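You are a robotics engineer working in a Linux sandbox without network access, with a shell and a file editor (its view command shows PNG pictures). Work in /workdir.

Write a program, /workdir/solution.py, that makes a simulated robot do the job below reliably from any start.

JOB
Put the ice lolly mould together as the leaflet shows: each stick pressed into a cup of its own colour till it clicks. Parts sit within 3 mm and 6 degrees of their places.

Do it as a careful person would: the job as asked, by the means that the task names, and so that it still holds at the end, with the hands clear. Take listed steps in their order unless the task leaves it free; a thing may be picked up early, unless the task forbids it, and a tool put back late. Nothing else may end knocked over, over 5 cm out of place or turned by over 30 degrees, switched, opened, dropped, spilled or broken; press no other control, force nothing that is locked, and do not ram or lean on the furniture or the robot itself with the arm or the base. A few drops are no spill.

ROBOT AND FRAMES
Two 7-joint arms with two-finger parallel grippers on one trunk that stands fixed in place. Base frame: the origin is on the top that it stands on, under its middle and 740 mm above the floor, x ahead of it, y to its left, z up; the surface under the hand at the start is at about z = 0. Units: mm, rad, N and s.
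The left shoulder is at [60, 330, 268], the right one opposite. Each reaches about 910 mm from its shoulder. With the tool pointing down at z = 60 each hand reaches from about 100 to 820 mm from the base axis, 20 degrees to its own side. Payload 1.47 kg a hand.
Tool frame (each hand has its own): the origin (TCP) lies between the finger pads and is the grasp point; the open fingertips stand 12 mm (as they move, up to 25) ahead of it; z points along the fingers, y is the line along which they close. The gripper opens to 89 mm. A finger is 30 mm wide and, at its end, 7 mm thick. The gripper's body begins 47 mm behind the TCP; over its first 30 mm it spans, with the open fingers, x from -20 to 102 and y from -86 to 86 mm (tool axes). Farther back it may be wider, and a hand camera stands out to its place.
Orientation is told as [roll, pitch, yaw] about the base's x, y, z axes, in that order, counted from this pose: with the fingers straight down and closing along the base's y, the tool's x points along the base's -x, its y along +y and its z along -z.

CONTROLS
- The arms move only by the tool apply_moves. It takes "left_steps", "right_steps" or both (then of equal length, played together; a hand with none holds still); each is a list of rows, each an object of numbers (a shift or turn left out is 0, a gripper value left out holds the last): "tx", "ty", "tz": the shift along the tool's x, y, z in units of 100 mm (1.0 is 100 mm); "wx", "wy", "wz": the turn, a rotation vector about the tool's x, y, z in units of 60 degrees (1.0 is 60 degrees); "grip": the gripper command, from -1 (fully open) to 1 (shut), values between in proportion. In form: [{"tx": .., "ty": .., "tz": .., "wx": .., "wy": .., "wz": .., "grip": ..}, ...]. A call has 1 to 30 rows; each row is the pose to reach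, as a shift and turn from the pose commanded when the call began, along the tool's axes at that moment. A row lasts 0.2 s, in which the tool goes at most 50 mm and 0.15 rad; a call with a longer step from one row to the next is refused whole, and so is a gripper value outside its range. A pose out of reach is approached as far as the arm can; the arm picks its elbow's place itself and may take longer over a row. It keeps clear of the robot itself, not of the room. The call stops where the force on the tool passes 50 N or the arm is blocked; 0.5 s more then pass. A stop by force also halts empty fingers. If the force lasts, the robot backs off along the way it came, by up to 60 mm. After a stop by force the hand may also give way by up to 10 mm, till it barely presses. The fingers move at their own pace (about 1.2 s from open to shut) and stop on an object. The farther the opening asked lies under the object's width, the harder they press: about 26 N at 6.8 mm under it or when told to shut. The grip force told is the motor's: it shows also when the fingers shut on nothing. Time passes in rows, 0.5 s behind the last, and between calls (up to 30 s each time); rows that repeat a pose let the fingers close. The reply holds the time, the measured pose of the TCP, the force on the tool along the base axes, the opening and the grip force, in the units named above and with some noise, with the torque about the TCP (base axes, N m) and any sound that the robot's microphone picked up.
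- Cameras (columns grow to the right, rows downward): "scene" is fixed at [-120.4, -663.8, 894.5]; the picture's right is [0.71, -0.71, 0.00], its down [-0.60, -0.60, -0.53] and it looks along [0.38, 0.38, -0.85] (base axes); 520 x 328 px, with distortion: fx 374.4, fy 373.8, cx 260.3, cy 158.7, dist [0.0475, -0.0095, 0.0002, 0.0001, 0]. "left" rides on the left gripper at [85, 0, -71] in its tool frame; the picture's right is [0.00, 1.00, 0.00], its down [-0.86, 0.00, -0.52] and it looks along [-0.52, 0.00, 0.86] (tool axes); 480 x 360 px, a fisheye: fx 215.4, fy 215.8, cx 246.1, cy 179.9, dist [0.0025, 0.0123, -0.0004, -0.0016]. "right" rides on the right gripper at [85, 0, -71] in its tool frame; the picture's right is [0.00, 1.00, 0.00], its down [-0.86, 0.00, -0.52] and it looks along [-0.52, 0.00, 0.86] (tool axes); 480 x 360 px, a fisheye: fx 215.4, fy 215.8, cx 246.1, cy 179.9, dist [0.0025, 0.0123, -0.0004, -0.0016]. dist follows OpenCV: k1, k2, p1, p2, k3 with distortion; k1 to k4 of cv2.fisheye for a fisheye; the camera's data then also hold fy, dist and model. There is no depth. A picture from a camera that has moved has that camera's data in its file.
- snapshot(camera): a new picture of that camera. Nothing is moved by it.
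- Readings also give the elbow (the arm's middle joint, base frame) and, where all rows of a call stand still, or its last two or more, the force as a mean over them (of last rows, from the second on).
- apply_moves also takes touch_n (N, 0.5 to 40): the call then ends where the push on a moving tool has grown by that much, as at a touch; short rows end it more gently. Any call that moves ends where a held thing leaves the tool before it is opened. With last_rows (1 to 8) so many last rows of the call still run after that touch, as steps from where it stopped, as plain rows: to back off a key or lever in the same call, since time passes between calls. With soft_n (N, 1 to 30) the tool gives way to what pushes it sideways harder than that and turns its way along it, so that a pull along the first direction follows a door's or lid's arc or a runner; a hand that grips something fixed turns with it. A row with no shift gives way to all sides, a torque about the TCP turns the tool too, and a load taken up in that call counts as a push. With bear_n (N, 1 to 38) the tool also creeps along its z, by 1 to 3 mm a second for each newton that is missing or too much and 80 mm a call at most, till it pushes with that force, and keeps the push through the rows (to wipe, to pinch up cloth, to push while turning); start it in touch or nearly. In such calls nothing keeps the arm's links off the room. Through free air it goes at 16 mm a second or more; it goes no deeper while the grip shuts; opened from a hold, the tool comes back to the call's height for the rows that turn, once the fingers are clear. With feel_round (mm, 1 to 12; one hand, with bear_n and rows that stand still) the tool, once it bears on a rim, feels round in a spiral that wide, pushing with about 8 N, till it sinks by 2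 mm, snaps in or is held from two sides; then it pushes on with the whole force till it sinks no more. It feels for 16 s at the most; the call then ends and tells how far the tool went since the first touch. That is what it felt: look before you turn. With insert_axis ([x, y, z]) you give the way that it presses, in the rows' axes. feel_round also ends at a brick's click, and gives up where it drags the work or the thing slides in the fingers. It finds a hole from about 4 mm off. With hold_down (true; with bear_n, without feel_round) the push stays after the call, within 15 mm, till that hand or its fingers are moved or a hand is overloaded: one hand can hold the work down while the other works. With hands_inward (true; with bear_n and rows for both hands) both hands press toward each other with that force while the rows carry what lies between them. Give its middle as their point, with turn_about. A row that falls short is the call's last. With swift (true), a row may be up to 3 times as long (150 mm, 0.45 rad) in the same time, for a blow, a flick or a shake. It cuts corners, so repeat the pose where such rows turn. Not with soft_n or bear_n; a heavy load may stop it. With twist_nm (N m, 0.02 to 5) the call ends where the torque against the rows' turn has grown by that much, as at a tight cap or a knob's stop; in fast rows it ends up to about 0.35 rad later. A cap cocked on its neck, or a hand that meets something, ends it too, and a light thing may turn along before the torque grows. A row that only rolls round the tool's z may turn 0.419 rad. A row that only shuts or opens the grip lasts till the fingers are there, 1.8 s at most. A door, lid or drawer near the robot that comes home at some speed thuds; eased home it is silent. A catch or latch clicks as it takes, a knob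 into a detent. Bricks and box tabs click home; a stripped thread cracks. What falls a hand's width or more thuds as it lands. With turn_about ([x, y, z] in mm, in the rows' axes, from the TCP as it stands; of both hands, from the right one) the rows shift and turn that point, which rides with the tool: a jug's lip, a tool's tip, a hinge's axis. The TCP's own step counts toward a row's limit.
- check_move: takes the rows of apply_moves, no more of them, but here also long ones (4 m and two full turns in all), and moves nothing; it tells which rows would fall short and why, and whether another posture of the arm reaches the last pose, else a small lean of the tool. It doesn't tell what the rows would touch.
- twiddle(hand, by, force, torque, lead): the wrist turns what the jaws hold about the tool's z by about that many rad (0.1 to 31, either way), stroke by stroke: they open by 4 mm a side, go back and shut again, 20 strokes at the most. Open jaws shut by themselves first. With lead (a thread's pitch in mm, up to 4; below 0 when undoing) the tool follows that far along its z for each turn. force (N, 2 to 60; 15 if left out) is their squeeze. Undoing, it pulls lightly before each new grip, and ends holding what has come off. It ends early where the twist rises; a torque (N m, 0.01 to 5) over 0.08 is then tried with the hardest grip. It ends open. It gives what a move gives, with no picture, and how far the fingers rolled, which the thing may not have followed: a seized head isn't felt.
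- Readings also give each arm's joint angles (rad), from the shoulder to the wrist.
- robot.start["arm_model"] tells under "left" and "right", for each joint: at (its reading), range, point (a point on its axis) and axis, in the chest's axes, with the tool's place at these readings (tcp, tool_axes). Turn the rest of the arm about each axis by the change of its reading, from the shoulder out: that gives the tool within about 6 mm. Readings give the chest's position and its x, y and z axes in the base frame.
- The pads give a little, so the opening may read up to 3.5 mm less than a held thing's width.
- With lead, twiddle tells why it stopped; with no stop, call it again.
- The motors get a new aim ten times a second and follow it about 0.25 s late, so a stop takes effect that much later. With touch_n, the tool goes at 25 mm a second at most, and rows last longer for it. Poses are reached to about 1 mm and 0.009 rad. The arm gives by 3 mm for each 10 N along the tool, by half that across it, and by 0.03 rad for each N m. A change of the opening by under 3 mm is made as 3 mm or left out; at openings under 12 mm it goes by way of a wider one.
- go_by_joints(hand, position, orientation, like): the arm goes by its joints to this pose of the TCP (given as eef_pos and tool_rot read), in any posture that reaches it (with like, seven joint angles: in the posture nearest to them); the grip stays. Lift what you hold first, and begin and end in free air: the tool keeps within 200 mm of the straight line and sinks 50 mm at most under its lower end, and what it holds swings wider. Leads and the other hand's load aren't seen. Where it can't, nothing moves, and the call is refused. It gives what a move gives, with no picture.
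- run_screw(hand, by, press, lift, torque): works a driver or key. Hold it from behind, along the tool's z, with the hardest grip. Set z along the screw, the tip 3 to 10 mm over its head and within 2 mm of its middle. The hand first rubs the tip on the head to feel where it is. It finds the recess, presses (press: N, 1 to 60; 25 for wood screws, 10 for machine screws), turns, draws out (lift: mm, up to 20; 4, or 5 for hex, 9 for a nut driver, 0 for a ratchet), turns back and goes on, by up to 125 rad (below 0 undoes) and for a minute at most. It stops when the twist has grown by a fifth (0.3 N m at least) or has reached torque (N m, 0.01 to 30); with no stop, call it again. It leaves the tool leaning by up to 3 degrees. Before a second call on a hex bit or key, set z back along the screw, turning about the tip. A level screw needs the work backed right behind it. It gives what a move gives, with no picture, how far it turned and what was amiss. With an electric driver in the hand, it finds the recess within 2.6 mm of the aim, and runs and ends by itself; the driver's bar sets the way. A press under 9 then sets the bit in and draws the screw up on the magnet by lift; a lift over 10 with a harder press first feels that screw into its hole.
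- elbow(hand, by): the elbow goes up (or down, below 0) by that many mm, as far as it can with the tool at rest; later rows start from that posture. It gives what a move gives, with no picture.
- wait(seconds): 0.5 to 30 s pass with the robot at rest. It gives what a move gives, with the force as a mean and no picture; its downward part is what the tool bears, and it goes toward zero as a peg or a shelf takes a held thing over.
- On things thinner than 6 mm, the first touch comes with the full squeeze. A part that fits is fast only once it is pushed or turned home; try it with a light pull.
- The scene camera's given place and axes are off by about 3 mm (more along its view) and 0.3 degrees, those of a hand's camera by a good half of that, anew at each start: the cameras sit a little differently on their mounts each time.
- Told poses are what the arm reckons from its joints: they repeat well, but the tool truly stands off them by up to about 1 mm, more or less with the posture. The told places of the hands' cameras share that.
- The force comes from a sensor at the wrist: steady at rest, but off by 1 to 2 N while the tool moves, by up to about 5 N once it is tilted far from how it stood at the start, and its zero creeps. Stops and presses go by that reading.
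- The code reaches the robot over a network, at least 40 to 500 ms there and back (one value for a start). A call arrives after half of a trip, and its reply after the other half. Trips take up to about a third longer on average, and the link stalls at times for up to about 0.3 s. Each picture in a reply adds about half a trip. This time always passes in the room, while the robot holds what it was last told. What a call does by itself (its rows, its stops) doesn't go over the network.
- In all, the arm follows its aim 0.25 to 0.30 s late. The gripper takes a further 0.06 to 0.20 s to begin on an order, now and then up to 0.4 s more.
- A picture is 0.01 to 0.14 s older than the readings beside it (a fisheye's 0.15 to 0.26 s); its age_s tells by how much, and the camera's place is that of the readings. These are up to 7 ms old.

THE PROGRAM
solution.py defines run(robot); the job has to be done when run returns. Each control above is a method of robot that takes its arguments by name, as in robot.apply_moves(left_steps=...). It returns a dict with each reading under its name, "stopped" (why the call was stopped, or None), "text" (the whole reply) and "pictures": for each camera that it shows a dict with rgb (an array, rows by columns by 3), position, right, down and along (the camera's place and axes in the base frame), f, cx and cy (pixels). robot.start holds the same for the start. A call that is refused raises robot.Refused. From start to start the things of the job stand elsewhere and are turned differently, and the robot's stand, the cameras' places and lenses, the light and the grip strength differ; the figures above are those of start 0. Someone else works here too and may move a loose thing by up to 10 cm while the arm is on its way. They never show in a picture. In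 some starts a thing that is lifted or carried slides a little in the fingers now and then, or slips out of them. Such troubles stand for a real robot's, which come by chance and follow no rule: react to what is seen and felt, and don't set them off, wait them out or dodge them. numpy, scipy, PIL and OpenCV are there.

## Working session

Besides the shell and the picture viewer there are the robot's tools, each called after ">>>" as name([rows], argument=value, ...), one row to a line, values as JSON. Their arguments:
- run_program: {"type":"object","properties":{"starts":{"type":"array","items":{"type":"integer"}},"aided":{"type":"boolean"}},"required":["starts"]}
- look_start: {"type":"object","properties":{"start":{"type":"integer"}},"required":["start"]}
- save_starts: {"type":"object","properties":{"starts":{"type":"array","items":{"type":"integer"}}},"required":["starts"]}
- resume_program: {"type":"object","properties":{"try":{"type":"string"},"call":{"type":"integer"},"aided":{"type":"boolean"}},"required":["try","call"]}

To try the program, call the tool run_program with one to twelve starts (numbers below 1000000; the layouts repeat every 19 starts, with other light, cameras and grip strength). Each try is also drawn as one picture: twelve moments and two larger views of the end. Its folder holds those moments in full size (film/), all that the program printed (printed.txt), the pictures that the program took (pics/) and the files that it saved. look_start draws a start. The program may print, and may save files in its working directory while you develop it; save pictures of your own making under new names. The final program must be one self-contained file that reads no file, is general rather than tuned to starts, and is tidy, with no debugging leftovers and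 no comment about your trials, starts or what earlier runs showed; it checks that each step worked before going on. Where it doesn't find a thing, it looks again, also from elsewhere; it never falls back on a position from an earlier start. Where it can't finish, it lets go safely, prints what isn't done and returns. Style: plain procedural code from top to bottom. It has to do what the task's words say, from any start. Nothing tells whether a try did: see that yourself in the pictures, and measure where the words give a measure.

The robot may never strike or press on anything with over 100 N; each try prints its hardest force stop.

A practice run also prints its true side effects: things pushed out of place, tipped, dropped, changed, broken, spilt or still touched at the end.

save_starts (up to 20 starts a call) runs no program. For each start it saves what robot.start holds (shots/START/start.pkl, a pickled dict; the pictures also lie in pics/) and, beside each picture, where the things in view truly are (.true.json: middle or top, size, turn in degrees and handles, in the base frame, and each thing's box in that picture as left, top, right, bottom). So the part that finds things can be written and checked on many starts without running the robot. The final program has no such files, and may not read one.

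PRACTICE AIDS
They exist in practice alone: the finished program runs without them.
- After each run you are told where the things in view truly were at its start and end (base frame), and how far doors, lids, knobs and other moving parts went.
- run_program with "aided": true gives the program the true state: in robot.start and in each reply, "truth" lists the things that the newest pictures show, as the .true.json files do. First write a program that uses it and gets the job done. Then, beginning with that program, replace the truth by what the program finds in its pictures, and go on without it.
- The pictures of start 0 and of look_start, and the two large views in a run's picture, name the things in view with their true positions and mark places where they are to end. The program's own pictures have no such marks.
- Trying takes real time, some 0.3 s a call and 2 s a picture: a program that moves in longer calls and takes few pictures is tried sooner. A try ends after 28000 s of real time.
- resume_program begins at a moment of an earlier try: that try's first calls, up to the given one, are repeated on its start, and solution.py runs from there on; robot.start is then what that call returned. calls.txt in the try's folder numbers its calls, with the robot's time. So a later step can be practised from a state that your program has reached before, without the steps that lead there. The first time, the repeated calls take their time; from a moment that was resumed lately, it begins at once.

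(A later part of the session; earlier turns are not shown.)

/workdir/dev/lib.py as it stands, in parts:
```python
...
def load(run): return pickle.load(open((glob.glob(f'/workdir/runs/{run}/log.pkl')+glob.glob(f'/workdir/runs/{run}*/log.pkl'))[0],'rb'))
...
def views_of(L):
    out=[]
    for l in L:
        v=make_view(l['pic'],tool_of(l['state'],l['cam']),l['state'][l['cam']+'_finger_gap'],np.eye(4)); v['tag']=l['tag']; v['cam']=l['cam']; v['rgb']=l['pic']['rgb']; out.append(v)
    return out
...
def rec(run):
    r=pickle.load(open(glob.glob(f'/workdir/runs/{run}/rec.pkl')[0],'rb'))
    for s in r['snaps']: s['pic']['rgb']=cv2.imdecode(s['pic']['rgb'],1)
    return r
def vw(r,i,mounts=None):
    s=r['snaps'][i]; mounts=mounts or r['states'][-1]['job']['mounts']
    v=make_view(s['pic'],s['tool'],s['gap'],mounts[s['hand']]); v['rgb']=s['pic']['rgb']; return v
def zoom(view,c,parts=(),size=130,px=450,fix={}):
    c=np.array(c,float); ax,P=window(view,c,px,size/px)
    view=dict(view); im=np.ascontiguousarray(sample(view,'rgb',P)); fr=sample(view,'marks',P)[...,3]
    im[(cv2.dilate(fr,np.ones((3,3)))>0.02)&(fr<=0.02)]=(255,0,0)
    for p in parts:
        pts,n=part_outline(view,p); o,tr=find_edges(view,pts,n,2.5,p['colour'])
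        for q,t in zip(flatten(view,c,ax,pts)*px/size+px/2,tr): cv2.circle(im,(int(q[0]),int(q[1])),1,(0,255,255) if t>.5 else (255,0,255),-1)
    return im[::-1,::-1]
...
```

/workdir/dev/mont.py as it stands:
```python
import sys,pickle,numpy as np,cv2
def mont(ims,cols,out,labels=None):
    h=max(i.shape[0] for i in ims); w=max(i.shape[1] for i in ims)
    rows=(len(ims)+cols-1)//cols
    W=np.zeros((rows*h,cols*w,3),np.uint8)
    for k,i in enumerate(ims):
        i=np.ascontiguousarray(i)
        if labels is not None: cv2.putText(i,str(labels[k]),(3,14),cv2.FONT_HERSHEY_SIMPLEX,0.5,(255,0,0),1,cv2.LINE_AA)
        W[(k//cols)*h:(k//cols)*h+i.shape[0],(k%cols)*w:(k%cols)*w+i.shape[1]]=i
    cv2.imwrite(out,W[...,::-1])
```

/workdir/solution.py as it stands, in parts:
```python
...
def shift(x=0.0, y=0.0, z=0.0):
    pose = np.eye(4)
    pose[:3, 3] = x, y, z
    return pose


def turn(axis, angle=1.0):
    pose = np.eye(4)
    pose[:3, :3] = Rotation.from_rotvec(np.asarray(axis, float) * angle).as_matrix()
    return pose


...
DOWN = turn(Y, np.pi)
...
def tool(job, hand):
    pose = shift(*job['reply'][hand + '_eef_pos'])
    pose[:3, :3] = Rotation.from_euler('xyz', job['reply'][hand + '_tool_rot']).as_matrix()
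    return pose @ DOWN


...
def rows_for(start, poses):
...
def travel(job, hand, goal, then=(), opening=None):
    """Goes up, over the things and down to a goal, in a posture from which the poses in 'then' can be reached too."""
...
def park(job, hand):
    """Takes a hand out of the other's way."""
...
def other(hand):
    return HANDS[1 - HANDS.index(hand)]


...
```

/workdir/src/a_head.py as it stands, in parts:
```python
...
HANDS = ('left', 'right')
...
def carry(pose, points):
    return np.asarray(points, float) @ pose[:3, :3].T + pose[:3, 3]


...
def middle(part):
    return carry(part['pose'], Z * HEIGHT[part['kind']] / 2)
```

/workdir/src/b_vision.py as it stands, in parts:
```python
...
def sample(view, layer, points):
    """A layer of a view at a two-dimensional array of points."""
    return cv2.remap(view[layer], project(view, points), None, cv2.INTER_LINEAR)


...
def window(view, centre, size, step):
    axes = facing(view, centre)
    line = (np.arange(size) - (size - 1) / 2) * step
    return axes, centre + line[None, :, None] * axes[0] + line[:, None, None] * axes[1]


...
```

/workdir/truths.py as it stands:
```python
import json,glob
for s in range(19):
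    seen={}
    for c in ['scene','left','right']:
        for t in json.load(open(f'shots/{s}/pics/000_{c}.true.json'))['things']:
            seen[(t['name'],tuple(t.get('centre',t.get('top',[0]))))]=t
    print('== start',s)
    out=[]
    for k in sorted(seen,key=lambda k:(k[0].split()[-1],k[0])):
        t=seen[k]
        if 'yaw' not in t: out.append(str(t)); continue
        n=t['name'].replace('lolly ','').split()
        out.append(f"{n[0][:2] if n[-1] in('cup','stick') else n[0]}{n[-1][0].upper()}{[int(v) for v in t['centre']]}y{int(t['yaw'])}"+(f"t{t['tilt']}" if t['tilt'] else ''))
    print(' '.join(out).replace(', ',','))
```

View /workdir/start0/pics/000_scene.png

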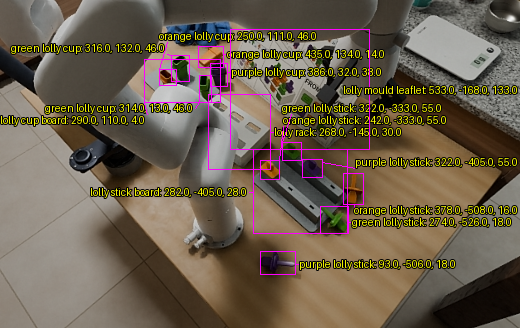

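```bash
cd /workdir && cat runs/008_start2/log.txt | cut -c1-230 | grep -v "check:" | sed -n 60,175p
```

```text
 354.5 c220   see_held -> left gr-cup[228.0, -163.0, 115.0] t0 y-171 sup0.78 sc35 ERR[-0.1, -0.3, 0.5] dt-1 dy1 w24 z[0.0, -0.02, -1.0] tip[-0.7, -0.0, 57.0] gap 24.0 P45 S27
 359.0 c223   stop: stopped in row 5 (left hand): the force on the tool changed by as much  [([226.3, -164.2, 90.8], [0.0, 0.2, 0.7])]
 360.9 c223   press_in -> True off [0.3, -0.1, 0.9] F [0.0, 0.2, 0.7] rack [291.3, -186.4] y-171.6 ERR[1.3, -0.4] 0.4
 365.3 c226 fill -> seated
 365.3 c226 fill stick 0 green S28
 381.3 c234   look_closely -> right [374.0, -373.0, 23.0] views 2 P47 loose 6 gr-stick[374.0, -372.0, 21.0] t115 y3 sup0.85 sc1506 ERR[0.0, -0.4, -1.4] dt1 dy0 S29
 381.3 c234   pick_up right cost 7.4 w11 z[0.0, -0.87, 0.5] tip[0.0, -7.8, 25.5] spare 22
 391.8 c240     close_on -> True gap 10.8 off [0.4, 0.1, -0.3]
 394.7 c243     see_held -> right gr-stick[373.0, -371.0, 109.0] t125 y3 sup0.85 sc76 ERR[-0.8, 0.7, -0.7] dt-0 dy1 w11 z[-0.01, -0.77, 0.64] tip[-0.2, -7.7, 27.1] gap 11.2 P49 S30
 394.7 c243   hand_over w8 z[0.0, 0.0, -1.0] tip[0.0, 0.0, 61.0] S31
 418.6 c254     see_held -> right gr-stick[302.0, 57.0, 229.0] t64 y-180 sup0.71 sc62 ERR[0.5, 0.3, -0.1] dt-1 dy-1 w11 z[-0.02, -0.77, 0.63] tip[0.8, -8.7, 26.5] gap 11.2 P51 S32
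 425.6 c258     close_on -> True gap 8.0 off [1.3, -0.1, 0.2]
 432.8 c263     see_held -> left gr-stick[301.0, 57.0, 229.0] t65 y-179 sup0.74 sc32 ERR[-0.2, 0.1, -0.3] dt-0 dy1 w8 z[0.01, 0.0, -1.0] tip[-1.7, 0.3, 61.1] gap 8.0 P52 S33
 440.2 c267   see_held -> left gr-stick[349.0, -221.0, 133.0] t32 y9 sup0.48 sc31 ERR[-10.2, -2.7, -4.4] dt32 dy1 w8 z[0.53, 0.02, -0.85] tip[-4.0, -0.4, 67.0] gap 8.0 P53 S34
 440.2 c267   seat_held -> MOVED
 443.4 c270   see_held -> left gr-stick[358.0, -208.0, 138.0] t4 y8 sup0.43 sc25 ERR[-5.8, -1.1, -8.8] dt-28 dy2 w8 z[0.47, 0.03, -0.88] tip[-3.1, -0.7, 66.7] gap 8.0 P54 S35
 444.8 c272   stop: stopped in row 11 (left hand): the force on the tool changed by as muc  [([343.8, -212.4, 136.2], [0.8, 0.1, 1.3])]
 448.0 c272   press_in -> False off [0.7, 0.1, 14.7] F [0.8, 0.1, 1.3] rack [291.5, -186.5] y-171.5 ERR[0.5, -0.5] -0.5
 449.6 c274   see_held -> left gr-stick[358.0, -208.0, 138.0] t2 y8 sup0.43 sc24 ERR[-6.0, -0.3, -7.5] dt-26 dy1 w8 z[0.44, 0.03, -0.9] tip[-2.7, -0.7, 66.1] gap 8.0 P55 S36
 451.0 c276   stop: stopped in row 11 (left hand): the force on the tool changed by as muc  [([346.0, -214.3, 137.7], [0.4, 0.0, 0.9])]
 454.2 c276   press_in -> False off [0.6, -0.3, 16.4] F [0.4, 0.0, 0.9] rack [293.3, -186.4] y-173.2 ERR[12.3, 0.6] -0.2
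 455.8 c278   see_held -> left gr-stick[359.0, -210.0, 139.0] t0 y7 sup0.45 sc26 ERR[-6.5, -0.4, -6.4] dt-26 dy1 w8 z[0.44, 0.03, -0.9] tip[-2.3, -0.8, 65.1] gap 8.0 P56 S37
 457.1 c280   stop: stopped in row 11 (left hand): the force on the tool changed by as muc  [([347.0, -215.0, 141.0], [0.5, 0.3, 1.1])]
 460.2 c280   press_in -> False off [0.1, -0.5, 20.7] F [0.5, 0.3, 1.1] rack [294.5, -186.7] y-173.4 ERR[13.5, 0.3] -0.4
 461.5 c282   see_held -> left gr-stick[359.0, -212.0, 138.0] t2 y6 sup0.44 sc24 ERR[-7.1, -0.5, -3.5] dt-22 dy0 w8 z[0.41, 0.03, -0.91] tip[-0.7, -0.6, 65.3] gap 8.0 P57 S38
 462.9 c284   stop: stopped in row 11 (left hand): the force on the tool changed by as muc  [([350.1, -214.4, 142.6], [0.4, 0.0, 0.7])]
 465.8 c284   press_in -> False off [0.1, -0.2, 21.8] F [0.4, 0.0, 0.7] rack [295.4, -186.8] y-173.6 ERR[13.4, 0.2] 0.4
 467.2 c285   seat_held -> STUCK
 467.2 c285   put_down PUT DOWN
 470.7 c288     stop: stopped in row 13 (left hand): the force on the tool changed by as muc  [([319.8, 78.9, 99.7], [0.1, 0.5, 0.9])]
 478.4 c291   put_down -> [320.  80.   0.]
 478.4 c291 fill -> DROPPED
 478.4 c291 survey 1
 500.1 c311 survey -> rack [282.6, -188.7] y-173.6 ERR[0.6, -0.7] 0.4 stand [282.5, -455.6] y90.0 ERR[0.5, -0.6] -0.0 leaflet [454.0, -168.0] y-90.0 plan [1, 0, 2, 2, 0, 1] loose 6 unsure [] mounts [[0.7, 1.0, 1.7], [0.1, 1.3, 3.6
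 500.1 c311 fill stick 1 orange S39
 514.2 c317   look_closely -> right [186.0, -436.0, 17.0] views 2 P65 loose 6 or-stick[185.0, -435.0, 15.0] t112 y-94 sup0.86 sc1600 ERR[0.3, 0.9, -2.9] dt1 dy-1 S40
 514.2 c317   pick_up right cost 10.0 w11 z[0.0, -0.97, 0.26] tip[0.0, -8.7, 23.3] spare 22
 523.7 c323     close_on -> True gap 10.8 off [-0.5, -0.1, -0.6]
 526.7 c326     see_held -> right or-stick[186.0, -435.0, 107.0] t110 y-94 sup0.83 sc72 ERR[0.4, -0.3, -1.2] dt-0 dy-1 w11 z[0.0, -0.97, 0.22] tip[0.1, -8.0, 22.7] gap 10.8 P67 S41
 526.7 c326   hand_over w8 z[0.0, 0.0, -1.0] tip[0.0, 0.0, 61.0] S42
 546.1 c335     see_held -> right or-stick[302.0, 58.0, 223.0] t51 y179 sup0.74 sc58 ERR[0.2, -0.2, 0.2] dt-1 dy-1 w11 z[0.03, -0.98, 0.22] tip[1.0, -8.6, 22.6] gap 10.8 P69 S43
 552.6 c339     close_on -> True gap 8.0 off [0.3, 0.3, 0.2]
 557.2 c345     go_by_joints ['right'] [230.0, -640.0, 300.0] like [-1.1, -0.4, -0.0, 2.3, -0.0, 1.3, -2.1] q [-1.0, -0.4, -0.1, 2.2, -0.0, 1.3, -2.1]
 564.4 c348     see_held -> left or-stick[301.0, 57.0, 222.0] t51 y179 sup0.82 sc31 ERR[-0.7, -0.7, -0.7] dt-0 dy0 w8 z[-0.01, 0.01, -1.0] tip[-0.8, 0.2, 61.6] gap 8.0 P70 S44
 567.8 c351   see_held -> left or-stick[285.0, -220.0, 137.0] t0 y-174 sup0.47 sc20 ERR[-0.5, -0.5, -2.2] dt-1 dy0 w8 z[-0.02, 0.01, -1.0] tip[-1.2, -0.0, 62.5] gap 8.0 P71 S45
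 569.2 c353   stop: stopped in row 11 (left hand): the force on the tool changed by as muc  [([286.7, -219.8, 139.3], [0.2, 0.2, 0.3])]
 572.2 c353   press_in -> False off [-0.4, -0.4, 19.1] F [0.2, 0.2, 0.3] rack [282.8, -188.0] y-173.6 ERR[0.8, -0.0] 0.4
 573.6 c355   see_held -> left or-stick[285.0, -220.0, 138.0] t1 y-173 sup0.33 sc18 ERR[0.3, 0.3, -1.9] dt0 dy1 w8 z[-0.04, 0.01, -1.0] tip[-0.7, -0.0, 62.6] gap 8.0 P72 S46
 578.1 c358   sound: None snap [([287.3, -221.2, 118.3], [-0.2, 3.0, 13.7])]
 580.7 c358   press_in -> True off [0.9, -1.3, -2.0] F [-0.2, 3.0, 13.7] rack [283.0, -188.4] y-173.6 ERR[1.0, -0.4] 0.4
 585.5 c361 fill -> seated
 585.5 c361 fill stick 2 purple S47
 599.2 c369   look_closely -> right [341.0, -443.0, 54.0] views 2 P74 loose 5 pu-stick[341.0, -443.0, 54.0] t3 y1 sup0.97 sc896 ERR[-0.3, -0.6, -0.1] dt-0 dy-0 S48
 599.2 c369   pick_up right cost 2.0 w8 z[0.0, 0.0, -1.0] tip[0.0, 0.0, 61.0] spare 22
 609.4 c375     close_on -> True gap 8.0 off [0.5, 0.0, 0.5]
 612.3 c378     see_held -> right pu-stick[339.0, -442.0, 143.0] t3 y1 sup0.92 sc32 ERR[-0.7, 0.2, -1.1] dt0 dy-0 w8 z[0.01, -0.01, -1.0] tip[0.6, 0.2, 61.8] gap 8.0 P76 S49
 615.7 c381   see_held -> right pu-stick[225.0, -228.0, 136.0] t2 y7 sup0.58 sc18 ERR[-1.2, -0.0, -2.0] dt2 dy-0 w8 z[0.04, -0.01, -1.0] tip[0.7, 0.3, 62.6] gap 8.0 P77 S50
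 620.5 c384   sound: None snap [([226.3, -227.8, 118.4], [-3.0, -2.8, 14.0])]
 622.9 c384   press_in -> True off [0.9, 0.3, -1.9] F [-3.0, -2.8, 14.0] rack [283.8, -189.9] y-173.6 ERR[0.8, 0.1] 0.4
 627.8 c387 fill -> seated
 627.8 c387 fill stick 0 green S51
 639.1 c393   look_closely -> right [177.0, -509.0, 18.0] views 2 P79 loose 4 gr-stick[177.0, -509.0, 16.0] t111 y164 sup0.80 sc940 ERR[0.0, -0.0, -1.7] dt-0 dy-0 S52
 639.1 c393   pick_up right cost 8.1 w11 z[0.0, -0.71, 0.71] tip[0.0, -6.4, 27.4] spare 22
 654.4 c401     close_on -> True gap 10.8 off [-0.4, -0.3, 1.1]
 657.4 c404     see_held -> right gr-stick[177.0, -508.0, 106.0] t112 y164 sup0.96 sc8 ERR[0.4, 0.8, -1.8] dt2 dy0 w11 z[0.0, -0.71, 0.71] tip[0.0, -6.4, 27.4] gap 10.8 P81 S53
 657.4 c404   hand_over w8 z[0.0, 0.0, -1.0] tip[0.0, 0.0, 61.0] S54
 671.6 c411     see_held -> right gr-stick[298.0, 55.0, 226.0] t67 y178 sup0.82 sc34 ERR[-0.3, -2.0, -0.9] dt1 dy-2 w11 z[0.04, -0.72, 0.69] tip[-0.1, -7.7, 30.2] gap 10.8 P83 S55
 677.7 c415     close_on -> True gap 8.0 off [0.5, -0.1, 0.5]
 684.9 c420     see_held -> left gr-stick[297.0, 55.0, 226.0] t66 y180 sup0.84 sc35 ERR[-1.3, -1.6, -1.2] dt0 dy-0 w8 z[0.03, -0.0, -1.0] tip[-2.1, 0.1, 60.3] gap 8.0 P84 S56
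 692.3 c424   see_held -> left gr-stick[349.0, -214.0, 139.0] t0 y7 sup0.39 sc19 ERR[2.2, -0.5, -1.0] dt0 dy1 w8 z[0.03, -0.0, -1.0] tip[-2.1, 0.1, 60.3] gap 8.0 P85 S57
 693.7 c426   stop: stopped in row 11 (left hand): the force on the tool changed by as muc  [([348.9, -214.9, 137.8], [0.5, 0.4, 0.1])]
 696.7 c426   press_in -> False off [0.8, -0.1, 19.8] F [0.5, 0.4, 0.1] rack [285.6, -189.9] y-173.4 ERR[1.6, -0.9] -0.4
 698.1 c428   see_held -> left gr-stick[351.0, -215.0, 138.0] t0 y6 sup0.37 sc14 ERR[2.2, 0.3, -1.1] dt0 dy0 w8 z[0.03, -0.0, -1.0] tip[-2.1, 0.1, 60.3] gap 8.0 P86 S58
 702.5 c431   sound: None snap [([348.1, -217.2, 116.6], [-2.7, 3.6, 14.8])]
 705.0 c431   press_in -> True off [-0.0, -1.7, -1.4] F [-2.7, 3.6, 14.8] rack [285.7, -190.5] y-173.6 ERR[1.7, -0.5] 0.4
 709.9 c434 fill -> seated
 709.9 c434 fill stick 3 purple S59
 723.6 c442   look_closely -> right [242.0, -455.0, 53.0] views 2 P88 loose 3 pu-stick[241.0, -455.0, 55.0] t1 y91 sup0.94 sc798 ERR[-0.7, -0.1, -0.2] dt1 dy1 S60
 723.6 c442   pick_up right cost 1.5 w8 z[0.0, 0.0, -1.0] tip[0.0, 0.0, 61.0] spare 22
 727.4 c445   pick_up -> MOVED
 727.4 c445 fill -> MOVED
 727.4 c445 fill stick 4 orange S61
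 736.9 c451   look_closely -> right [282.0, -542.0, 26.0] views 2 P91 loose 3 or-stick[281.0, -542.0, 24.0] t111 y153 sup0.81 sc1115 ERR[0.4, -0.2, -2.0] dt-0 dy-0 S62
 736.9 c451 fill -> BLOCKED
 736.9 c451 fill stick 5 green S63
 749.4 c457   look_closely -> right [452.0, 62.0, 18.0] views 2 P93 loose 3 gr-stick[452.0, 63.0, 16.0] t111 y-112 sup0.84 sc1419 ERR[0.8, -0.1, -2.3] dt0 dy0 S64
 749.4 c457   pick_up right cost 7.6 w48 z[0.0, -0.97, 0.26] tip[0.0, -3.9, 52.5] spare 22
 766.0 c465     close_on -> True gap 48.0 off [-0.1, 0.0, -0.4]
 768.9 c468     see_held -> right gr-stick[453.0, 62.0, 106.0] t110 y-112 sup0.92 sc87 ERR[1.9, -1.1, -1.9] dt-1 dy-0 w48 z[-0.0, -0.96, 0.27] tip[0.0, -1.8, 52.8] gap 48.0 P95 S65
 768.9 c468   hand_over w8 z[0.0, 0.0, -1.0] tip[0.0, 0.0, 61.0] S66
 785.8 c476     see_held -> right gr-stick[300.0, 47.0, 214.0] t53 y-179 sup0.79 sc65 ERR[-0.2, -0.1, 0.4] dt-0 dy1 w48 z[-0.02, -0.96, 0.27] tip[0.4, -3.9, 51.6] gap 48.0 P97 S67
 792.0 c480     close_on -> True gap 8.0 off [-0.0, -0.1, 0.6]
 799.4 c485     see_held -> left gr-stick[300.0, 46.0, 214.0] t53 y-178 sup0.80 sc33 ERR[-0.2, -1.2, -0.5] dt0 dy1 w8 z[0.03, 0.0, -1.0] tip[-0.6, 0.2, 61.8] gap 8.0 P98 S68
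 803.0 c488   see_held -> left gr-stick[220.0, -166.0, 136.0] t0 y-174 sup0.56 sc20 ERR[-0.1, -0.5, -3.1] dt-2 dy0 w8 z[0.03, -0.01, -1.0] tip[-1.2, 0.5, 63.2] gap 8.0 P99 S69
 804.3 c490   stop: stopped in row 11 (left hand): the force on the tool changed by as muc  [([222.2, -165.9, 139.1], [0.3, -0.1, 0.1])]
 807.4 c490   press_in -> False off [-0.3, -0.2, 18.2] F [0.3, -0.1, 0.1] rack [285.6, -190.7] y-174.1 ERR[1.6, 0.3] -0.1
 808.8 c492   see_held -> left gr-stick[220.0, -165.0, 137.0] t0 y-174 sup0.29 sc15 ERR[-0.4, -0.1, -2.6] dt-2 dy1 w8 z[0.03, -0.01, -1.0] tip[-1.2, 0.5, 63.2] gap 8.0 P100 S70
 813.1 c495   sound: None snap [([221.7, -167.7, 118.2], [-1.7, 1.6, 12.7])]
 815.7 c495   press_in -> True off [-0.4, -2.0, -2.7] F [-1.7, 1.6, 12.7] rack [285.1, -190.8] y-174.2 ERR[1.1, 0.2] -0.2
 820.6 c498 fill -> seated
 820.6 c498 fill stick 3 purple S71
 834.3 c506   look_closely -> right [241.0, -455.0, 55.0] views 2 P102 loose 2 pu-stick[241.0, -455.0, 55.0] t3 y90 sup0.98 sc631 ERR[-1.0, -0.4, -0.4] dt3 dy-0 S72
 834.3 c506   pick_up right cost 1.2 w8 z[0.0, 0.0, -1.0] tip[0.0, 0.0, 61.0] spare 22
 843.4 c512     close_on -> True gap 8.0 off [-0.5, -0.2, -0.4]
 846.4 c515     see_held -> right pu-stick[241.0, -455.0, 143.0] t1 y90 sup0.89 sc35 ERR[0.5, -0.3, -0.7] dt0 dy-0 w8 z[0.0, 0.0, -1.0] tip[-0.3, 0.1, 61.8] gap 8.0 P104 S73
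 851.0 c518   see_held -> right pu-stick[344.0, -153.0, 138.0] t2 y6 sup0.60 sc17 ERR[-1.0, 0.5, -2.1] dt1 dy-0 w8 z[0.04, -0.01, -1.0] tip[-0.1, 0.3, 62.9] gap 8.0 P105 S74
 855.1 c521   stop: stopped in row 8 (right hand): the force on the tool changed by as muc  [([343.8, -153.9, 123.7], [-0.4, 0.1, 0.5])]
 857.4 c522   stop: stopped in row 6 (right hand): the force on the tool changed by as muc  [([346.2, -152.1, 123.5], [-1.0, -0.6, 1.9])]
 859.6 c522   press_in -> False off [2.6, 1.6, 2.9] F [-1.0, -0.6, 1.9] rack [286.6, -192.7] y-173.6 ERR[1.6, -0.7] 0.4
 861.2 c524   see_held -> right pu-stick[348.0, -152.0, 137.0] t1 y6 sup0.62 sc19 ERR[-2.5, 0.2, -1.9] dt-3 dy0 w8 z[0.06, -0.01, -1.0] tip[-0.5, 0.4, 63.2] gap 8.0 P106 S75
 867.9 c528   sound: None snap [([345.1, -150.2, 117.0], [-5.6, -3.6, 28.7])]
 869.5 c528   press_in -> True off [2.9, 2.0, -3.9] F [-5.6, -3.6, 28.7] rack [286.5, -191.7] y-173.2 ERR[-0.5, -0.7] -0.2
 875.0 c531 fill -> seated
 875.0 c531 fill stick 4 orange S76
 885.4 c537   look_closely -> right [281.0, -543.0, 25.0] views 2 P108 loose 1 or-stick[281.0, -543.0, 26.0] t112 y153 sup0.79 sc1198 ERR[-0.1, -1.0, -0.4] dt1 dy-0 S77
 885.4 c537 fill -> BLOCKED
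```

```bash
cd /workdir && python truths.py | cut -c1-260 | head -90
```

```text
== start 0
cupB[290,110,4]y-91 stickB[282,-405,28]y-90 grC[316,132,46]y-175 grC[314,13,46]y46 orC[435,134,14]y88t82 orC[250,111,46]y-91 puC[248,39,46]y-91 puC[386,32,38]y146 mouldL[533,-168,133]y-91 rackR[268,-145,30]y-84 grS[274,-526,18]y6t111 grS[322,-333,55]y-90 orS[2
== start 1
cupB[278,43,4]y-93 stickB[289,-455,28]y-95 grC[233,66,46]y-5 grC[313,-31,46]y-93 orC[318,40,46]y-93 orC[386,-44,38]y-40 puC[240,-1,46]y-66 puC[322,112,46]y-93 mouldL[539,-153,133]y-92 rackR[266,-192,30]y-18 grS[243,-523,55]y-95 grS[335,-387,55]y-95 orS[255,-38
== start 2
cupB[282,45,4]y-90 grC[256,112,46]y28 grC[337,-13,46]y77 orC[401,80,14]y99t82 orC[242,45,46]y-90 puC[218,-24,46]y-10 puC[351,118,46]y73 mouldL[546,-163,133]y-88 rackR[292,-184,30]y9 grS[177,-509,18]y164t111 grS[374,-372,22]y3t114 orS[185,-436,18]y-93t111 orS[2
== start 3
cupB[288,36,4]y-84 grC[241,103,46]y-84 grC[322,-58,46]y108 orC[328,40,46]y-84 orC[122,11,14]y-111t82 puC[267,-67,46]y113 puC[321,111,46]y-84 mouldL[538,-156,133]y-89 rackR[253,-203,30]y-177 grS[282,-572,18]y-10t111 grS[375,-356,22]y-156t114 orS[242,-383,55]y-9
== start 4
cupB[282,45,4]y-90 stickB[273,-464,28]y-87 grC[209,114,46]y-2 grC[306,-3,46]y-72 orC[380,-3,38]y-108 orC[242,45,46]y-90 puC[242,-27,46]y-90 puC[322,117,46]y-90 mouldL[560,-263,133]y-88 rackR[295,-194,30]y-138 grS[183,-548,22]y-5t114 grS[359,-369,22]y157t114 or
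== start 5
cupB[282,45,4]y-90 grC[227,116,46]y105 grC[327,-59,46]y72 orC[305,8,46]y11 orC[387,-60,38]y-86 puC[221,-25,46]y-93 puC[322,117,46]y-90 {'name': 'dial','centre': [800.0,-240.0,208.0],'moves': 'turns','axis': [0.0,0.0,-1.0],'pivot': [800.0,-240.0,199.0],'now': 0
== start 6
cupB[282,45,4]y-90 grC[209,-43,46]y-87 grC[382,36,38]y-7 orC[346,-48,46]y92 orC[259,47,46]y56 puC[264,-29,46]y-114 puC[322,117,46]y-90 mouldL[559,-138,133]y-85 rackR[252,-216,30]y81 grS[182,-558,18]y-164t111 grS[322,-383,55]y-90 orS[260,-380,54]y-56t5 orS[350,
== start 7
cupB[279,44,4]y-85 stickB[292,-468,28]y-98 grC[234,113,46]y-85 grC[315,-45,46]y105 orC[207,34,46]y76 orC[383,-66,38]y144 puC[245,-31,46]y-85 puC[314,119,46]y-85 mouldL[535,-242,133]y-90 rackR[248,-238,30]y-3 grS[200,-551,24]y-141t115 grS[341,-402,55]y-98 orS[2
== start 8
cupB[282,45,4]y-90 stickB[285,-456,28]y-88 grC[386,74,38]y68 grC[281,-50,46]y-1 orC[322,45,46]y-90 orC[375,-67,38]y93 puC[253,16,46]y164 puC[280,115,46]y79 mouldL[541,-136,133]y-93 rackR[264,-177,30]y1 grS[248,-529,55]y-88 grS[383,-377,18]y160t111 orS[281,-354
== start 9
cupB[290,95,4]y-94 stickB[282,-405,28]y-90 grC[231,141,46]y-14 grC[384,154,38]y91 orC[241,6,46]y-177 orC[270,86,46]y-5 puC[314,7,46]y-42 puC[335,165,46]y-94 mouldL[552,-115,133]y-84 rackR[292,-140,30]y170 grS[188,-397,22]y-165t114 grS[322,-333,55]y-90 orS[242,
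== start 10
cupB[273,119,4]y-99 stickB[267,-355,28]y-90 grC[385,156,38]y-14 grC[362,32,38]y-134 orC[312,113,46]y-99 orC[233,126,46]y-99 puC[222,54,46]y-99 puC[323,184,46]y-99 mouldL[521,-158,133]y-94 rackR[267,-161,30]y179 grS[258,-449,26]y127t111 grS[307,-283,55]y-90 orS
== start 11
cupB[282,45,4]y-90 grC[284,51,46]y-78 grC[300,-58,46]y-68 orC[385,31,38]y147 orC[382,-58,38]y-113 puC[242,-27,46]y-90 puC[322,117,46]y-90 mouldL[558,-146,133]y-86 rackR[251,-216,30]y-81 grS[228,-597,18]y-113t111 grS[322,-383,55]y-90 orS[242,-383,55]y-90 orS[29
== start 12
cupB[272,28,4]y-85 stickB[282,-455,28]y-90 grC[227,96,46]y-85 grC[376,-33,38]y142 orC[312,31,46]y-85 orC[232,25,46]y-85 puC[147,-19,14]y-108t82 puC[279,-55,46]y144 mouldL[542,-217,133]y-85 rackR[268,-258,30]y173 grS[192,-534,22]y-31t114 grS[322,-383,55]y-90 or
== start 13
cupB[292,45,4]y-86 grC[274,115,46]y-69 grC[336,-24,46]y-86 orC[408,32,14]y119t82 orC[235,38,46]y44 puC[241,-57,46]y51 puC[326,120,46]y-86 mouldL[555,-188,133]y-88 rackR[282,-205,30]y-90 grS[202,-595,18]y-113t111 grS[299,-347,17]y180t104 orS[242,-383,55]y-90 or
== start 14
cupB[282,45,4]y-90 grC[265,-33,46]y73 grC[354,-53,46]y70 orC[210,-19,46]y87 orC[230,49,46]y-10 puC[385,52,38]y48 puC[261,115,46]y-167 mouldL[500,-262,133]y-89 rackR[247,-213,30]y41 grS[237,-530,55]y-94 grS[326,-392,55]y-94 orS[246,-387,55]y-94 orS[274,-577,18]
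== start 15
cupB[282,45,4]y-90 grC[242,117,46]y-90 grC[397,-9,14]y135t82 orC[353,51,46]y71 orC[259,13,46]y-40 puC[224,-64,46]y167 puC[322,117,46]y-90 mouldL[539,-247,133]y-85 rackR[287,-219,30]y22 grS[270,-556,26]y114t111 grS[286,-389,26]y-18t111 orS[242,-383,55]y-90 orS[
== start 16
cupB[233,51,4]y-96 grC[321,-54,38]y-112 grC[249,1,46]y-63 orC[366,49,14]y109t82 orC[166,55,46]y89 puC[185,-17,46]y-96 puC[313,107,46]y-104 mouldL[499,-245,133]y-90 rackR[269,-226,30]y167 grS[121,-518,18]y159t111 grS[269,-388,55]y-91 orS[189,-386,55]y-91 orS[29
== start 17
cupB[282,45,4]y-90 grC[242,117,46]y-90 grC[407,-44,23]y-2t81 orC[384,35,38]y-143 orC[242,45,46]y-90 puC[209,-27,46]y47 puC[322,117,46]y-90 mouldL[555,-265,133]y-90 rackR[298,-196,30]y102 grS[202,-577,18]y-165t111 grS[340,-383,55]y-95 orS[261,-376,55]y-95 orS[3
== start 18
cupB[282,45,4]y-90 grC[242,117,46]y-90 grC[306,51,46]y-81 orC[377,-27,38]y-112 orC[223,37,46]y147 puC[220,-60,46]y-75 puC[322,117,46]y-90 mouldL[523,-207,133]y-90 rackR[329,-197,30]y-93 grS[195,-555,26]y-120t124 grS[314,-387,55]y-92 orS[282,-334,23]y-87t115 or
```

```bash
cd /workdir && ls runs/008_start2 && grep -n "" runs/008_start2/calls.txt | awk -F: '{print $0}' | grep -E " 56[4-9]\.| 57[0-9]\." | cut -c1-250; head -3 runs/008_start2/calls.txt | cut -c1-250
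```

```text
calls.txt
film
film.png
log.txt
pics
printed.txt
rec.pkl
solution.py
347:347 564.4 s apply_moves
348:348 564.6 s snapshot
349:349 565.1 s check_move
350:350 567.8 s apply_moves
351:351 568.1 s snapshot
352:352 569.2 s apply_moves
353:353 572.2 s apply_moves
354:354 573.6 s apply_moves
355:355 573.8 s snapshot
356:356 575.1 s apply_moves
357:357 578.1 s apply_moves
1 1.2 s check_move
2 3.3 s apply_moves
3 3.6 s check_move
```

```bash
cd /workdir/dev && cat > t12.py <<'E'
from lib import *
r=rec('008_start2')
for P in (70,71,72):
    print(P,[(t['name'],t['centre'],t.get('tilt'),t.get('yaw')) for t in r['snaps'][P]['truth'] if 'centre' in t and ('orange' in t['name'] or 'rack' in t['name'])])
import json,collections
names=collections.defaultdict(list)
for s in range(19):
    for f in glob.glob(f'/workdir/shots/{s}/pics/*.true.json'):
        d=json.load(open(f)); d=d if isinstance(d,list) else d.get('things',d)
        for t in d:
            if 'lolly' not in t['name']: names[t['name']].append((s,tuple(t.get('centre',t.get('top',[]))),tuple(t.get('size',[])),t.get('yaw')))
for n,v in names.items(): print(n,sorted(set(v))[:19] if 'shirt' in n else sorted(set(v))[:2])
E
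python t12.py | cut -c1-1500
```

```text
70 [('lolly rack', [282.0, -188.0, 30.0], 0, 6.0), ('orange lolly cup', [279.0, -156.0, 46.0], 0, 6.0), ('orange lolly cup', [286.0, -219.0, 46.0], 0, 6.0), ('orange lolly stick', [302.0, 58.0, 223.0], 51, 179.0), ('orange lolly stick', [282.0, -542.0, 26.0], 111, 153.0)]
71 [('lolly rack', [282.0, -188.0, 30.0], 0, 6.0), ('orange lolly cup', [279.0, -156.0, 46.0], 0, 6.0), ('orange lolly cup', [286.0, -219.0, 46.0], 0, 6.0), ('orange lolly stick', [286.0, -220.0, 139.0], 1, -174.0), ('orange lolly stick', [282.0, -542.0, 26.0], 111, 153.0)]
72 [('lolly rack', [282.0, -188.0, 30.0], 0, 6.0), ('orange lolly cup', [279.0, -156.0, 46.0], 0, 6.0), ('orange lolly cup', [286.0, -220.0, 93.0], 0, 6.0), ('orange lolly stick', [285.0, -220.0, 140.0], 1, -174.0), ('orange lolly stick', [282.0, -542.0, 26.0], 111, 153.0)]
blue school t-shirt [(3, (500.0, 224.0, 32.0), (), None), (6, (500.0, 224.0, 32.0), (), None), (11, (500.0, 224.0, 32.0), (), None), (13, (500.0, 224.0, 32.0), (), None), (14, (500.0, 224.0, 32.0), (), None), (15, (500.0, 224.0, 32.0), (), None), (16, (450.0, 224.0, 32.0), (), None), (17, (500.0, 224.0, 32.0), (), None), (18, (500.0, 224.0, 32.0), (), None)]
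dial [(5, (800.0, -240.0, 208.0), (), None)]
```

```bash
cd /workdir/dev && cat > t13.py <<'E'
from lib import *
r=rec('008_start1'); ims=[];lab=[]
def st(i): return dict(r['states'][i]['job'],reply=r['states'][i]['reply'])
for S,P,c in ((50,83,(335,-388,54)),(56,91,(329,-459,54)),(50,82,(335,-388,54)),(71,110,(247,-452,54))):
    j=st(S); p=min(j['loose'],key=lambda p:np.linalg.norm(middle(p)-c)); v=vw(r,P); ims.append(zoom(v,c,[],px=300,size=110)); lab.append(P)
    ax,Q=window(v,np.array(c,float),300,110/300); m=sample(v,'marks',Q)[::-1,::-1]; ims.append((m[...,:3]*255).astype(np.uint8)); lab.append('')
    pts=carry(p['pose'],[(x,y,53) for x in (-18,18) for y in (-10,10)]+[(0,22,44),(0,-22,44)])
    print(P,sample(v,'image',pts[None])[0].round().tolist())
mont(ims,4,'../v/m.png',lab)
E
python t13.py
```

```text
83 [[149.0, 177.0, 129.0], [164.0, 186.0, 147.0], [195.0, 203.0, 187.0], [213.0, 216.0, 207.0], [158.0, 159.0, 160.0], [161.0, 161.0, 164.0]]
91 [[140.0, 115.0, 163.0], [156.0, 136.0, 174.0], [188.0, 180.0, 195.0], [206.0, 199.0, 208.0], [143.0, 144.0, 146.0], [151.0, 153.0, 155.0]]
82 [[81.0, 139.0, 25.0], [88.0, 147.0, 31.0], [94.0, 151.0, 41.0], [92.0, 150.0, 36.0], [121.0, 123.0, 125.0], [122.0, 126.0, 129.0]]
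110 [[180.0, 174.0, 182.0], [180.0, 172.0, 183.0], [163.0, 154.0, 169.0], [166.0, 156.0, 171.0], [135.0, 135.0, 137.0], [128.0, 129.0, 131.0]]
```

View /workdir/v/m.png

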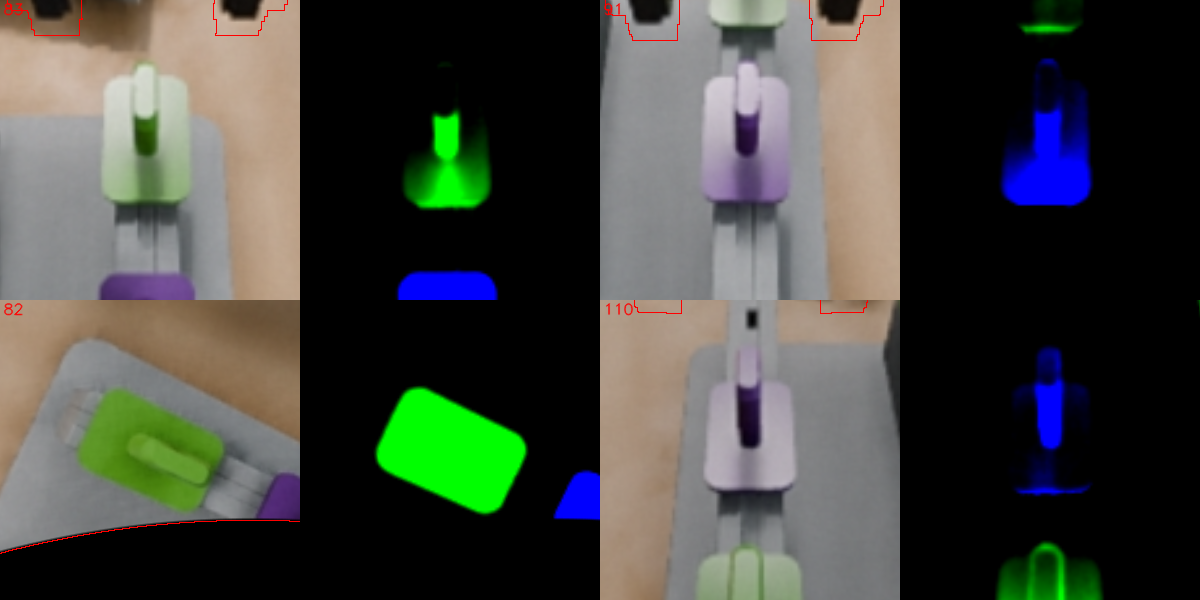

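```bash
cd /workdir/dev && cat > t14.py <<'E'
from lib import *
for s in (2,4,5,8,9,12,13,16,17,18):
    L=load(f'007_start{s}'); V=views_of(L); out=[]
    for cam in HANDS:
        o=[]
        for v in V:
            if v['cam']!=cam or v['tag']!='survey': continue
            im=v['image']; lg=np.log(im+10); red=lg[...,0]-lg[...,1]; yel=lg[...,1]-lg[...,2]
            m=(v['marks'][...,3]>0.9)&(np.abs(red)<0.12)&(np.abs(yel)<0.15)&(im[...,1]>70)&(im.max(2)<245)
            o.append(f"({np.median(red[m]):+.2f} {np.median(yel[m]):+.2f} {m.sum()//1000}k)")
        out.append(' '.join(o))
    print(s,' | '.join(out))
L=load('007_start16'); V=views_of(L); L2=load('007_start17'); V2=views_of(L2)
mont([v['rgb'][::-1,::-1] for v in (V[0],V[1],V[4],V2[0],V2[1],V2[5])],3,'../v/m.png')
E
python t14.py
```

```text
2 (+0.05 +0.05 42k) (+0.02 +0.03 32k) (+0.01 +0.02 33k) | (-0.00 +0.01 35k) (+0.02 +0.03 38k) (+0.03 +0.04 36k)
4 (+0.08 +0.08 25k) (+0.06 +0.05 21k) (+0.06 +0.06 30k) | (+0.03 +0.03 13k) (+0.03 +0.03 16k) (+0.05 +0.03 22k)
5 (+0.06 +0.07 29k) (+0.03 +0.04 23k) (+0.03 +0.05 30k) | (+0.02 +0.02 29k) (+0.04 +0.04 31k) (+0.06 +0.08 30k)
8 (+0.05 +0.04 42k) (+0.03 +0.04 34k) (+0.02 +0.03 35k) | (+0.02 +0.00 34k) (+0.03 +0.01 34k) (+0.05 +0.04 34k)
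9 (+0.03 +0.07 50k) (+0.01 +0.06 37k) (-0.02 +0.03 33k) | (-0.00 +0.03 34k) (+0.00 +0.03 36k) (+0.01 +0.04 39k)
12 (+0.07 +0.09 25k) (+0.04 +0.07 22k) (+0.05 +0.08 29k) | (+0.00 +0.05 34k) (+0.01 +0.05 36k) (+0.02 +0.06 34k)
13 (+0.01 +0.07 52k) (+0.01 +0.08 45k) (-0.04 +0.03 36k) | (+0.02 +0.03 31k) (+0.04 +0.03 31k) (+0.05 +0.05 30k)
16 (+0.03 +0.05 52k) (+0.00 +0.04 40k) (-0.01 +0.03 43k) | (-0.01 +0.03 42k) (+0.01 +0.03 42k) (+0.01 +0.04 38k)
17 (+0.06 +0.08 56k) (+0.07 +0.09 51k) (+0.01 +0.03 42k) | (+0.01 +0.04 48k) (+0.01 +0.04 46k) (+0.01 +0.04 41k)
18 (+0.06 +0.07 32k) (+0.03 +0.04 26k) (+0.03 +0.05 35k) | (+0.02 +0.03 36k) (+0.02 +0.02 38k) (+0.03 +0.03 34k)
```

View /workdir/v/m.png

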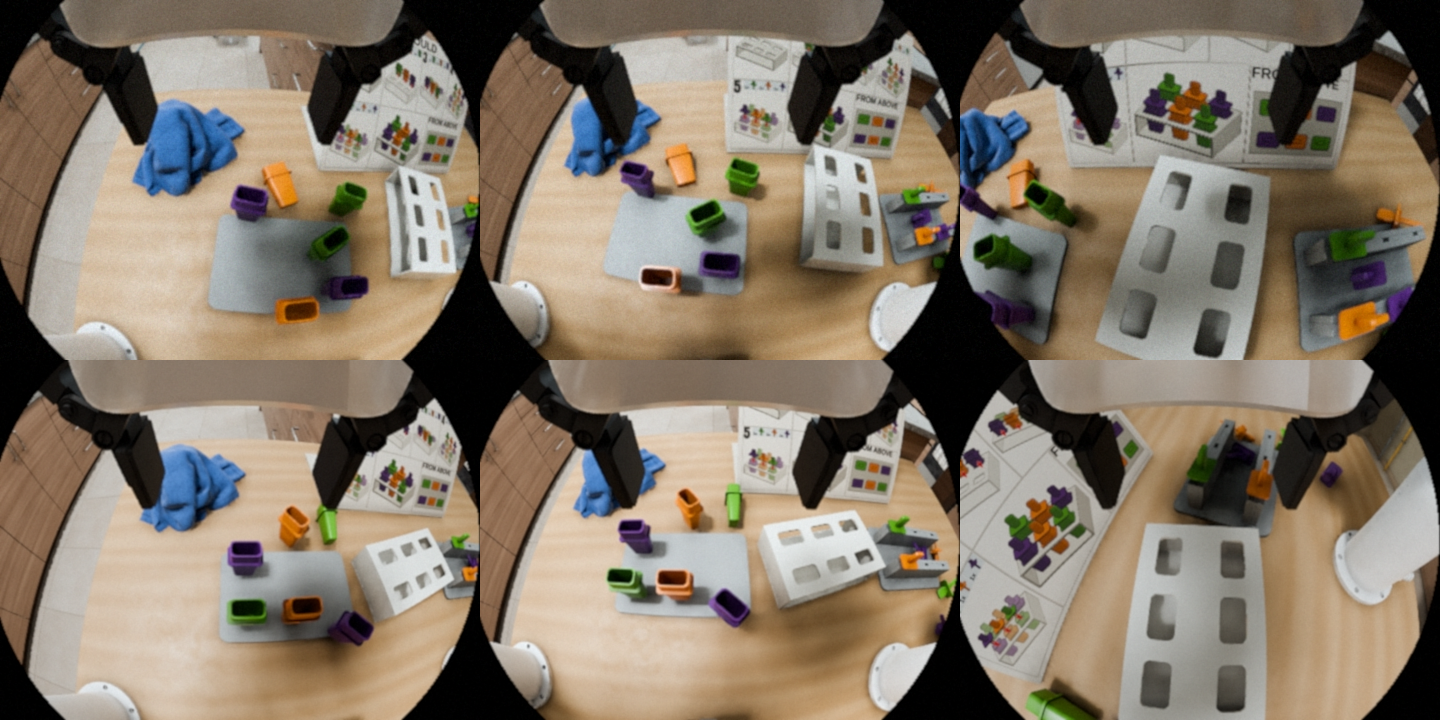

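```bash
cd /workdir && cat > dev/e5.py <<'E'


def run(robot):
    import pickle, re
    chest = np.array(robot.start['chest position'])
    arms = {hand: dict(model, chest=chest, shoulder=chest + model['point'][0]) for hand, model in robot.start['arm_model'].items()}
    job = dict(robot=robot, reply=robot.start, arms=arms, held=None)
    out = []
    def sweep(tag, hand, xs, ys):
        for yaw in range(0, 360, 45):
            R = turn(Z, np.radians(yaw)) @ DOWN
            ok = travel(job, hand, shift(330, -150 if hand == 'left' else -300, 260) @ R)
            q = job['reply'][hand + '_joint angles']
            if not ok: continue
            for x in xs:
                for y in ys:
                    r = robot.check_move(**{hand + '_steps': rows_for(tool(job, hand), [shift(x, y, 260) @ R, shift(x, y, 110) @ R])})
                    out.append(dict(tag=tag, hand=hand, yaw=yaw, x=x, y=y, ok='every row is in reach' in r, text=r['text'], q=q, oq=job['reply'][other(hand) + '_joint angles']))
    print(travel(job, 'right', shift(420, -640, 280) @ DOWN), job['reply']['right_joint angles'], job['reply']['right_elbow'])
    sweep('B', 'left', (130, 170, 210, 250), (-190, -240, -290, -340, -420))
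    park(job, 'left')
    sweep('R', 'right', (130, 170, 210, 250), (-140, -190, -240, -290, -340, -420))
    pickle.dump(out, open('out.pkl', 'wb'))
E
cat src/[a-c]_*.py dev/e5.py > solution.py
```

```text
(no output)
```

>>> run_program(starts=[7])

```text
start 7: the program ran to its end; ended at 118 s after 388 calls; force stops 0; side effects: none; picture: runs/009_start7/film.png
truly, at the start (base frame, mm): lolly rack middle [248.0, -238.0, 30.0], turned -3.0 degrees; purple lolly cup middle [245.0, -31.0, 46.0], turned -85.0 degrees; orange lolly cup middle [207.0, 34.0, 46.0], turned 76.0 degrees; green lolly cup middle [234.0, 113.0, 46.0], turned -85.0 degrees; green lolly cup middle [315.0, -45.0, 46.0], turned 105.0 degrees; orange lolly cup middle [383.0, -66.0, 38.0], turned 144.0 degrees; purple lolly cup middle [314.0, 119.0, 46.0], turned -85.0 degrees; purple lolly stick middle [332.0, -474.0, 55.0], turned -98.0 degrees; orange lolly stick middle [262.0, -392.0, 55.0], turned -98.0 degrees; green lolly stick middle [200.0, -551.0, 24.0], turned -141.0 degrees; green lolly stick middle [341.0, -402.0, 55.0], turned -98.0 degrees; orange lolly stick middle [364.0, -565.0, 24.0], turned -10.0 degrees; purple lolly stick middle [252.0, -463.0, 55.0], turned -98.0 degrees; lolly mould leaflet middle [535.0, -242.0, 133.0], turned -90.0 degrees; lolly stick board middle [292.0, -468.0, 28.0], turned -98.0 degrees; lolly cup board middle [279.0, 44.0, 4.0], turned -85.0 degrees
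truly, at the end (base frame, mm): lolly rack middle [248.0, -238.0, 30.0], turned -3.0 degrees; purple lolly cup middle [245.0, -31.0, 46.0], turned -85.0 degrees; orange lolly cup middle [207.0, 34.0, 46.0], turned 76.0 degrees; green lolly cup middle [234.0, 113.0, 46.0], turned -85.0 degrees; green lolly cup middle [315.0, -45.0, 46.0], turned 105.0 degrees; orange lolly cup middle [383.0, -66.0, 38.0], turned 144.0 degrees; purple lolly cup middle [314.0, 119.0, 46.0], turned -85.0 degrees; purple lolly stick middle [332.0, -474.0, 55.0], turned -98.0 degrees; orange lolly stick middle [262.0, -392.0, 55.0], turned -98.0 degrees; green lolly stick middle [200.0, -551.0, 24.0], turned -141.0 degrees; green lolly stick middle [341.0, -402.0, 55.0], turned -98.0 degrees; orange lolly stick middle [364.0, -565.0, 24.0], turned -10.0 degrees; purple lolly stick middle [252.0, -463.0, 55.0], turned -98.0 degrees; lolly mould leaflet middle [535.0, -242.0, 133.0], turned -90.0 degrees; lolly stick board middle [292.0, -468.0, 28.0], turned -98.0 degrees; lolly cup board middle [279.0, 44.0, 4.0], turned -85.0 degrees
True [-0.951, -0.007, 0.239, 1.899, 0.002, 1.251, 2.428] [99.1, -363.2, 561.1]
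```

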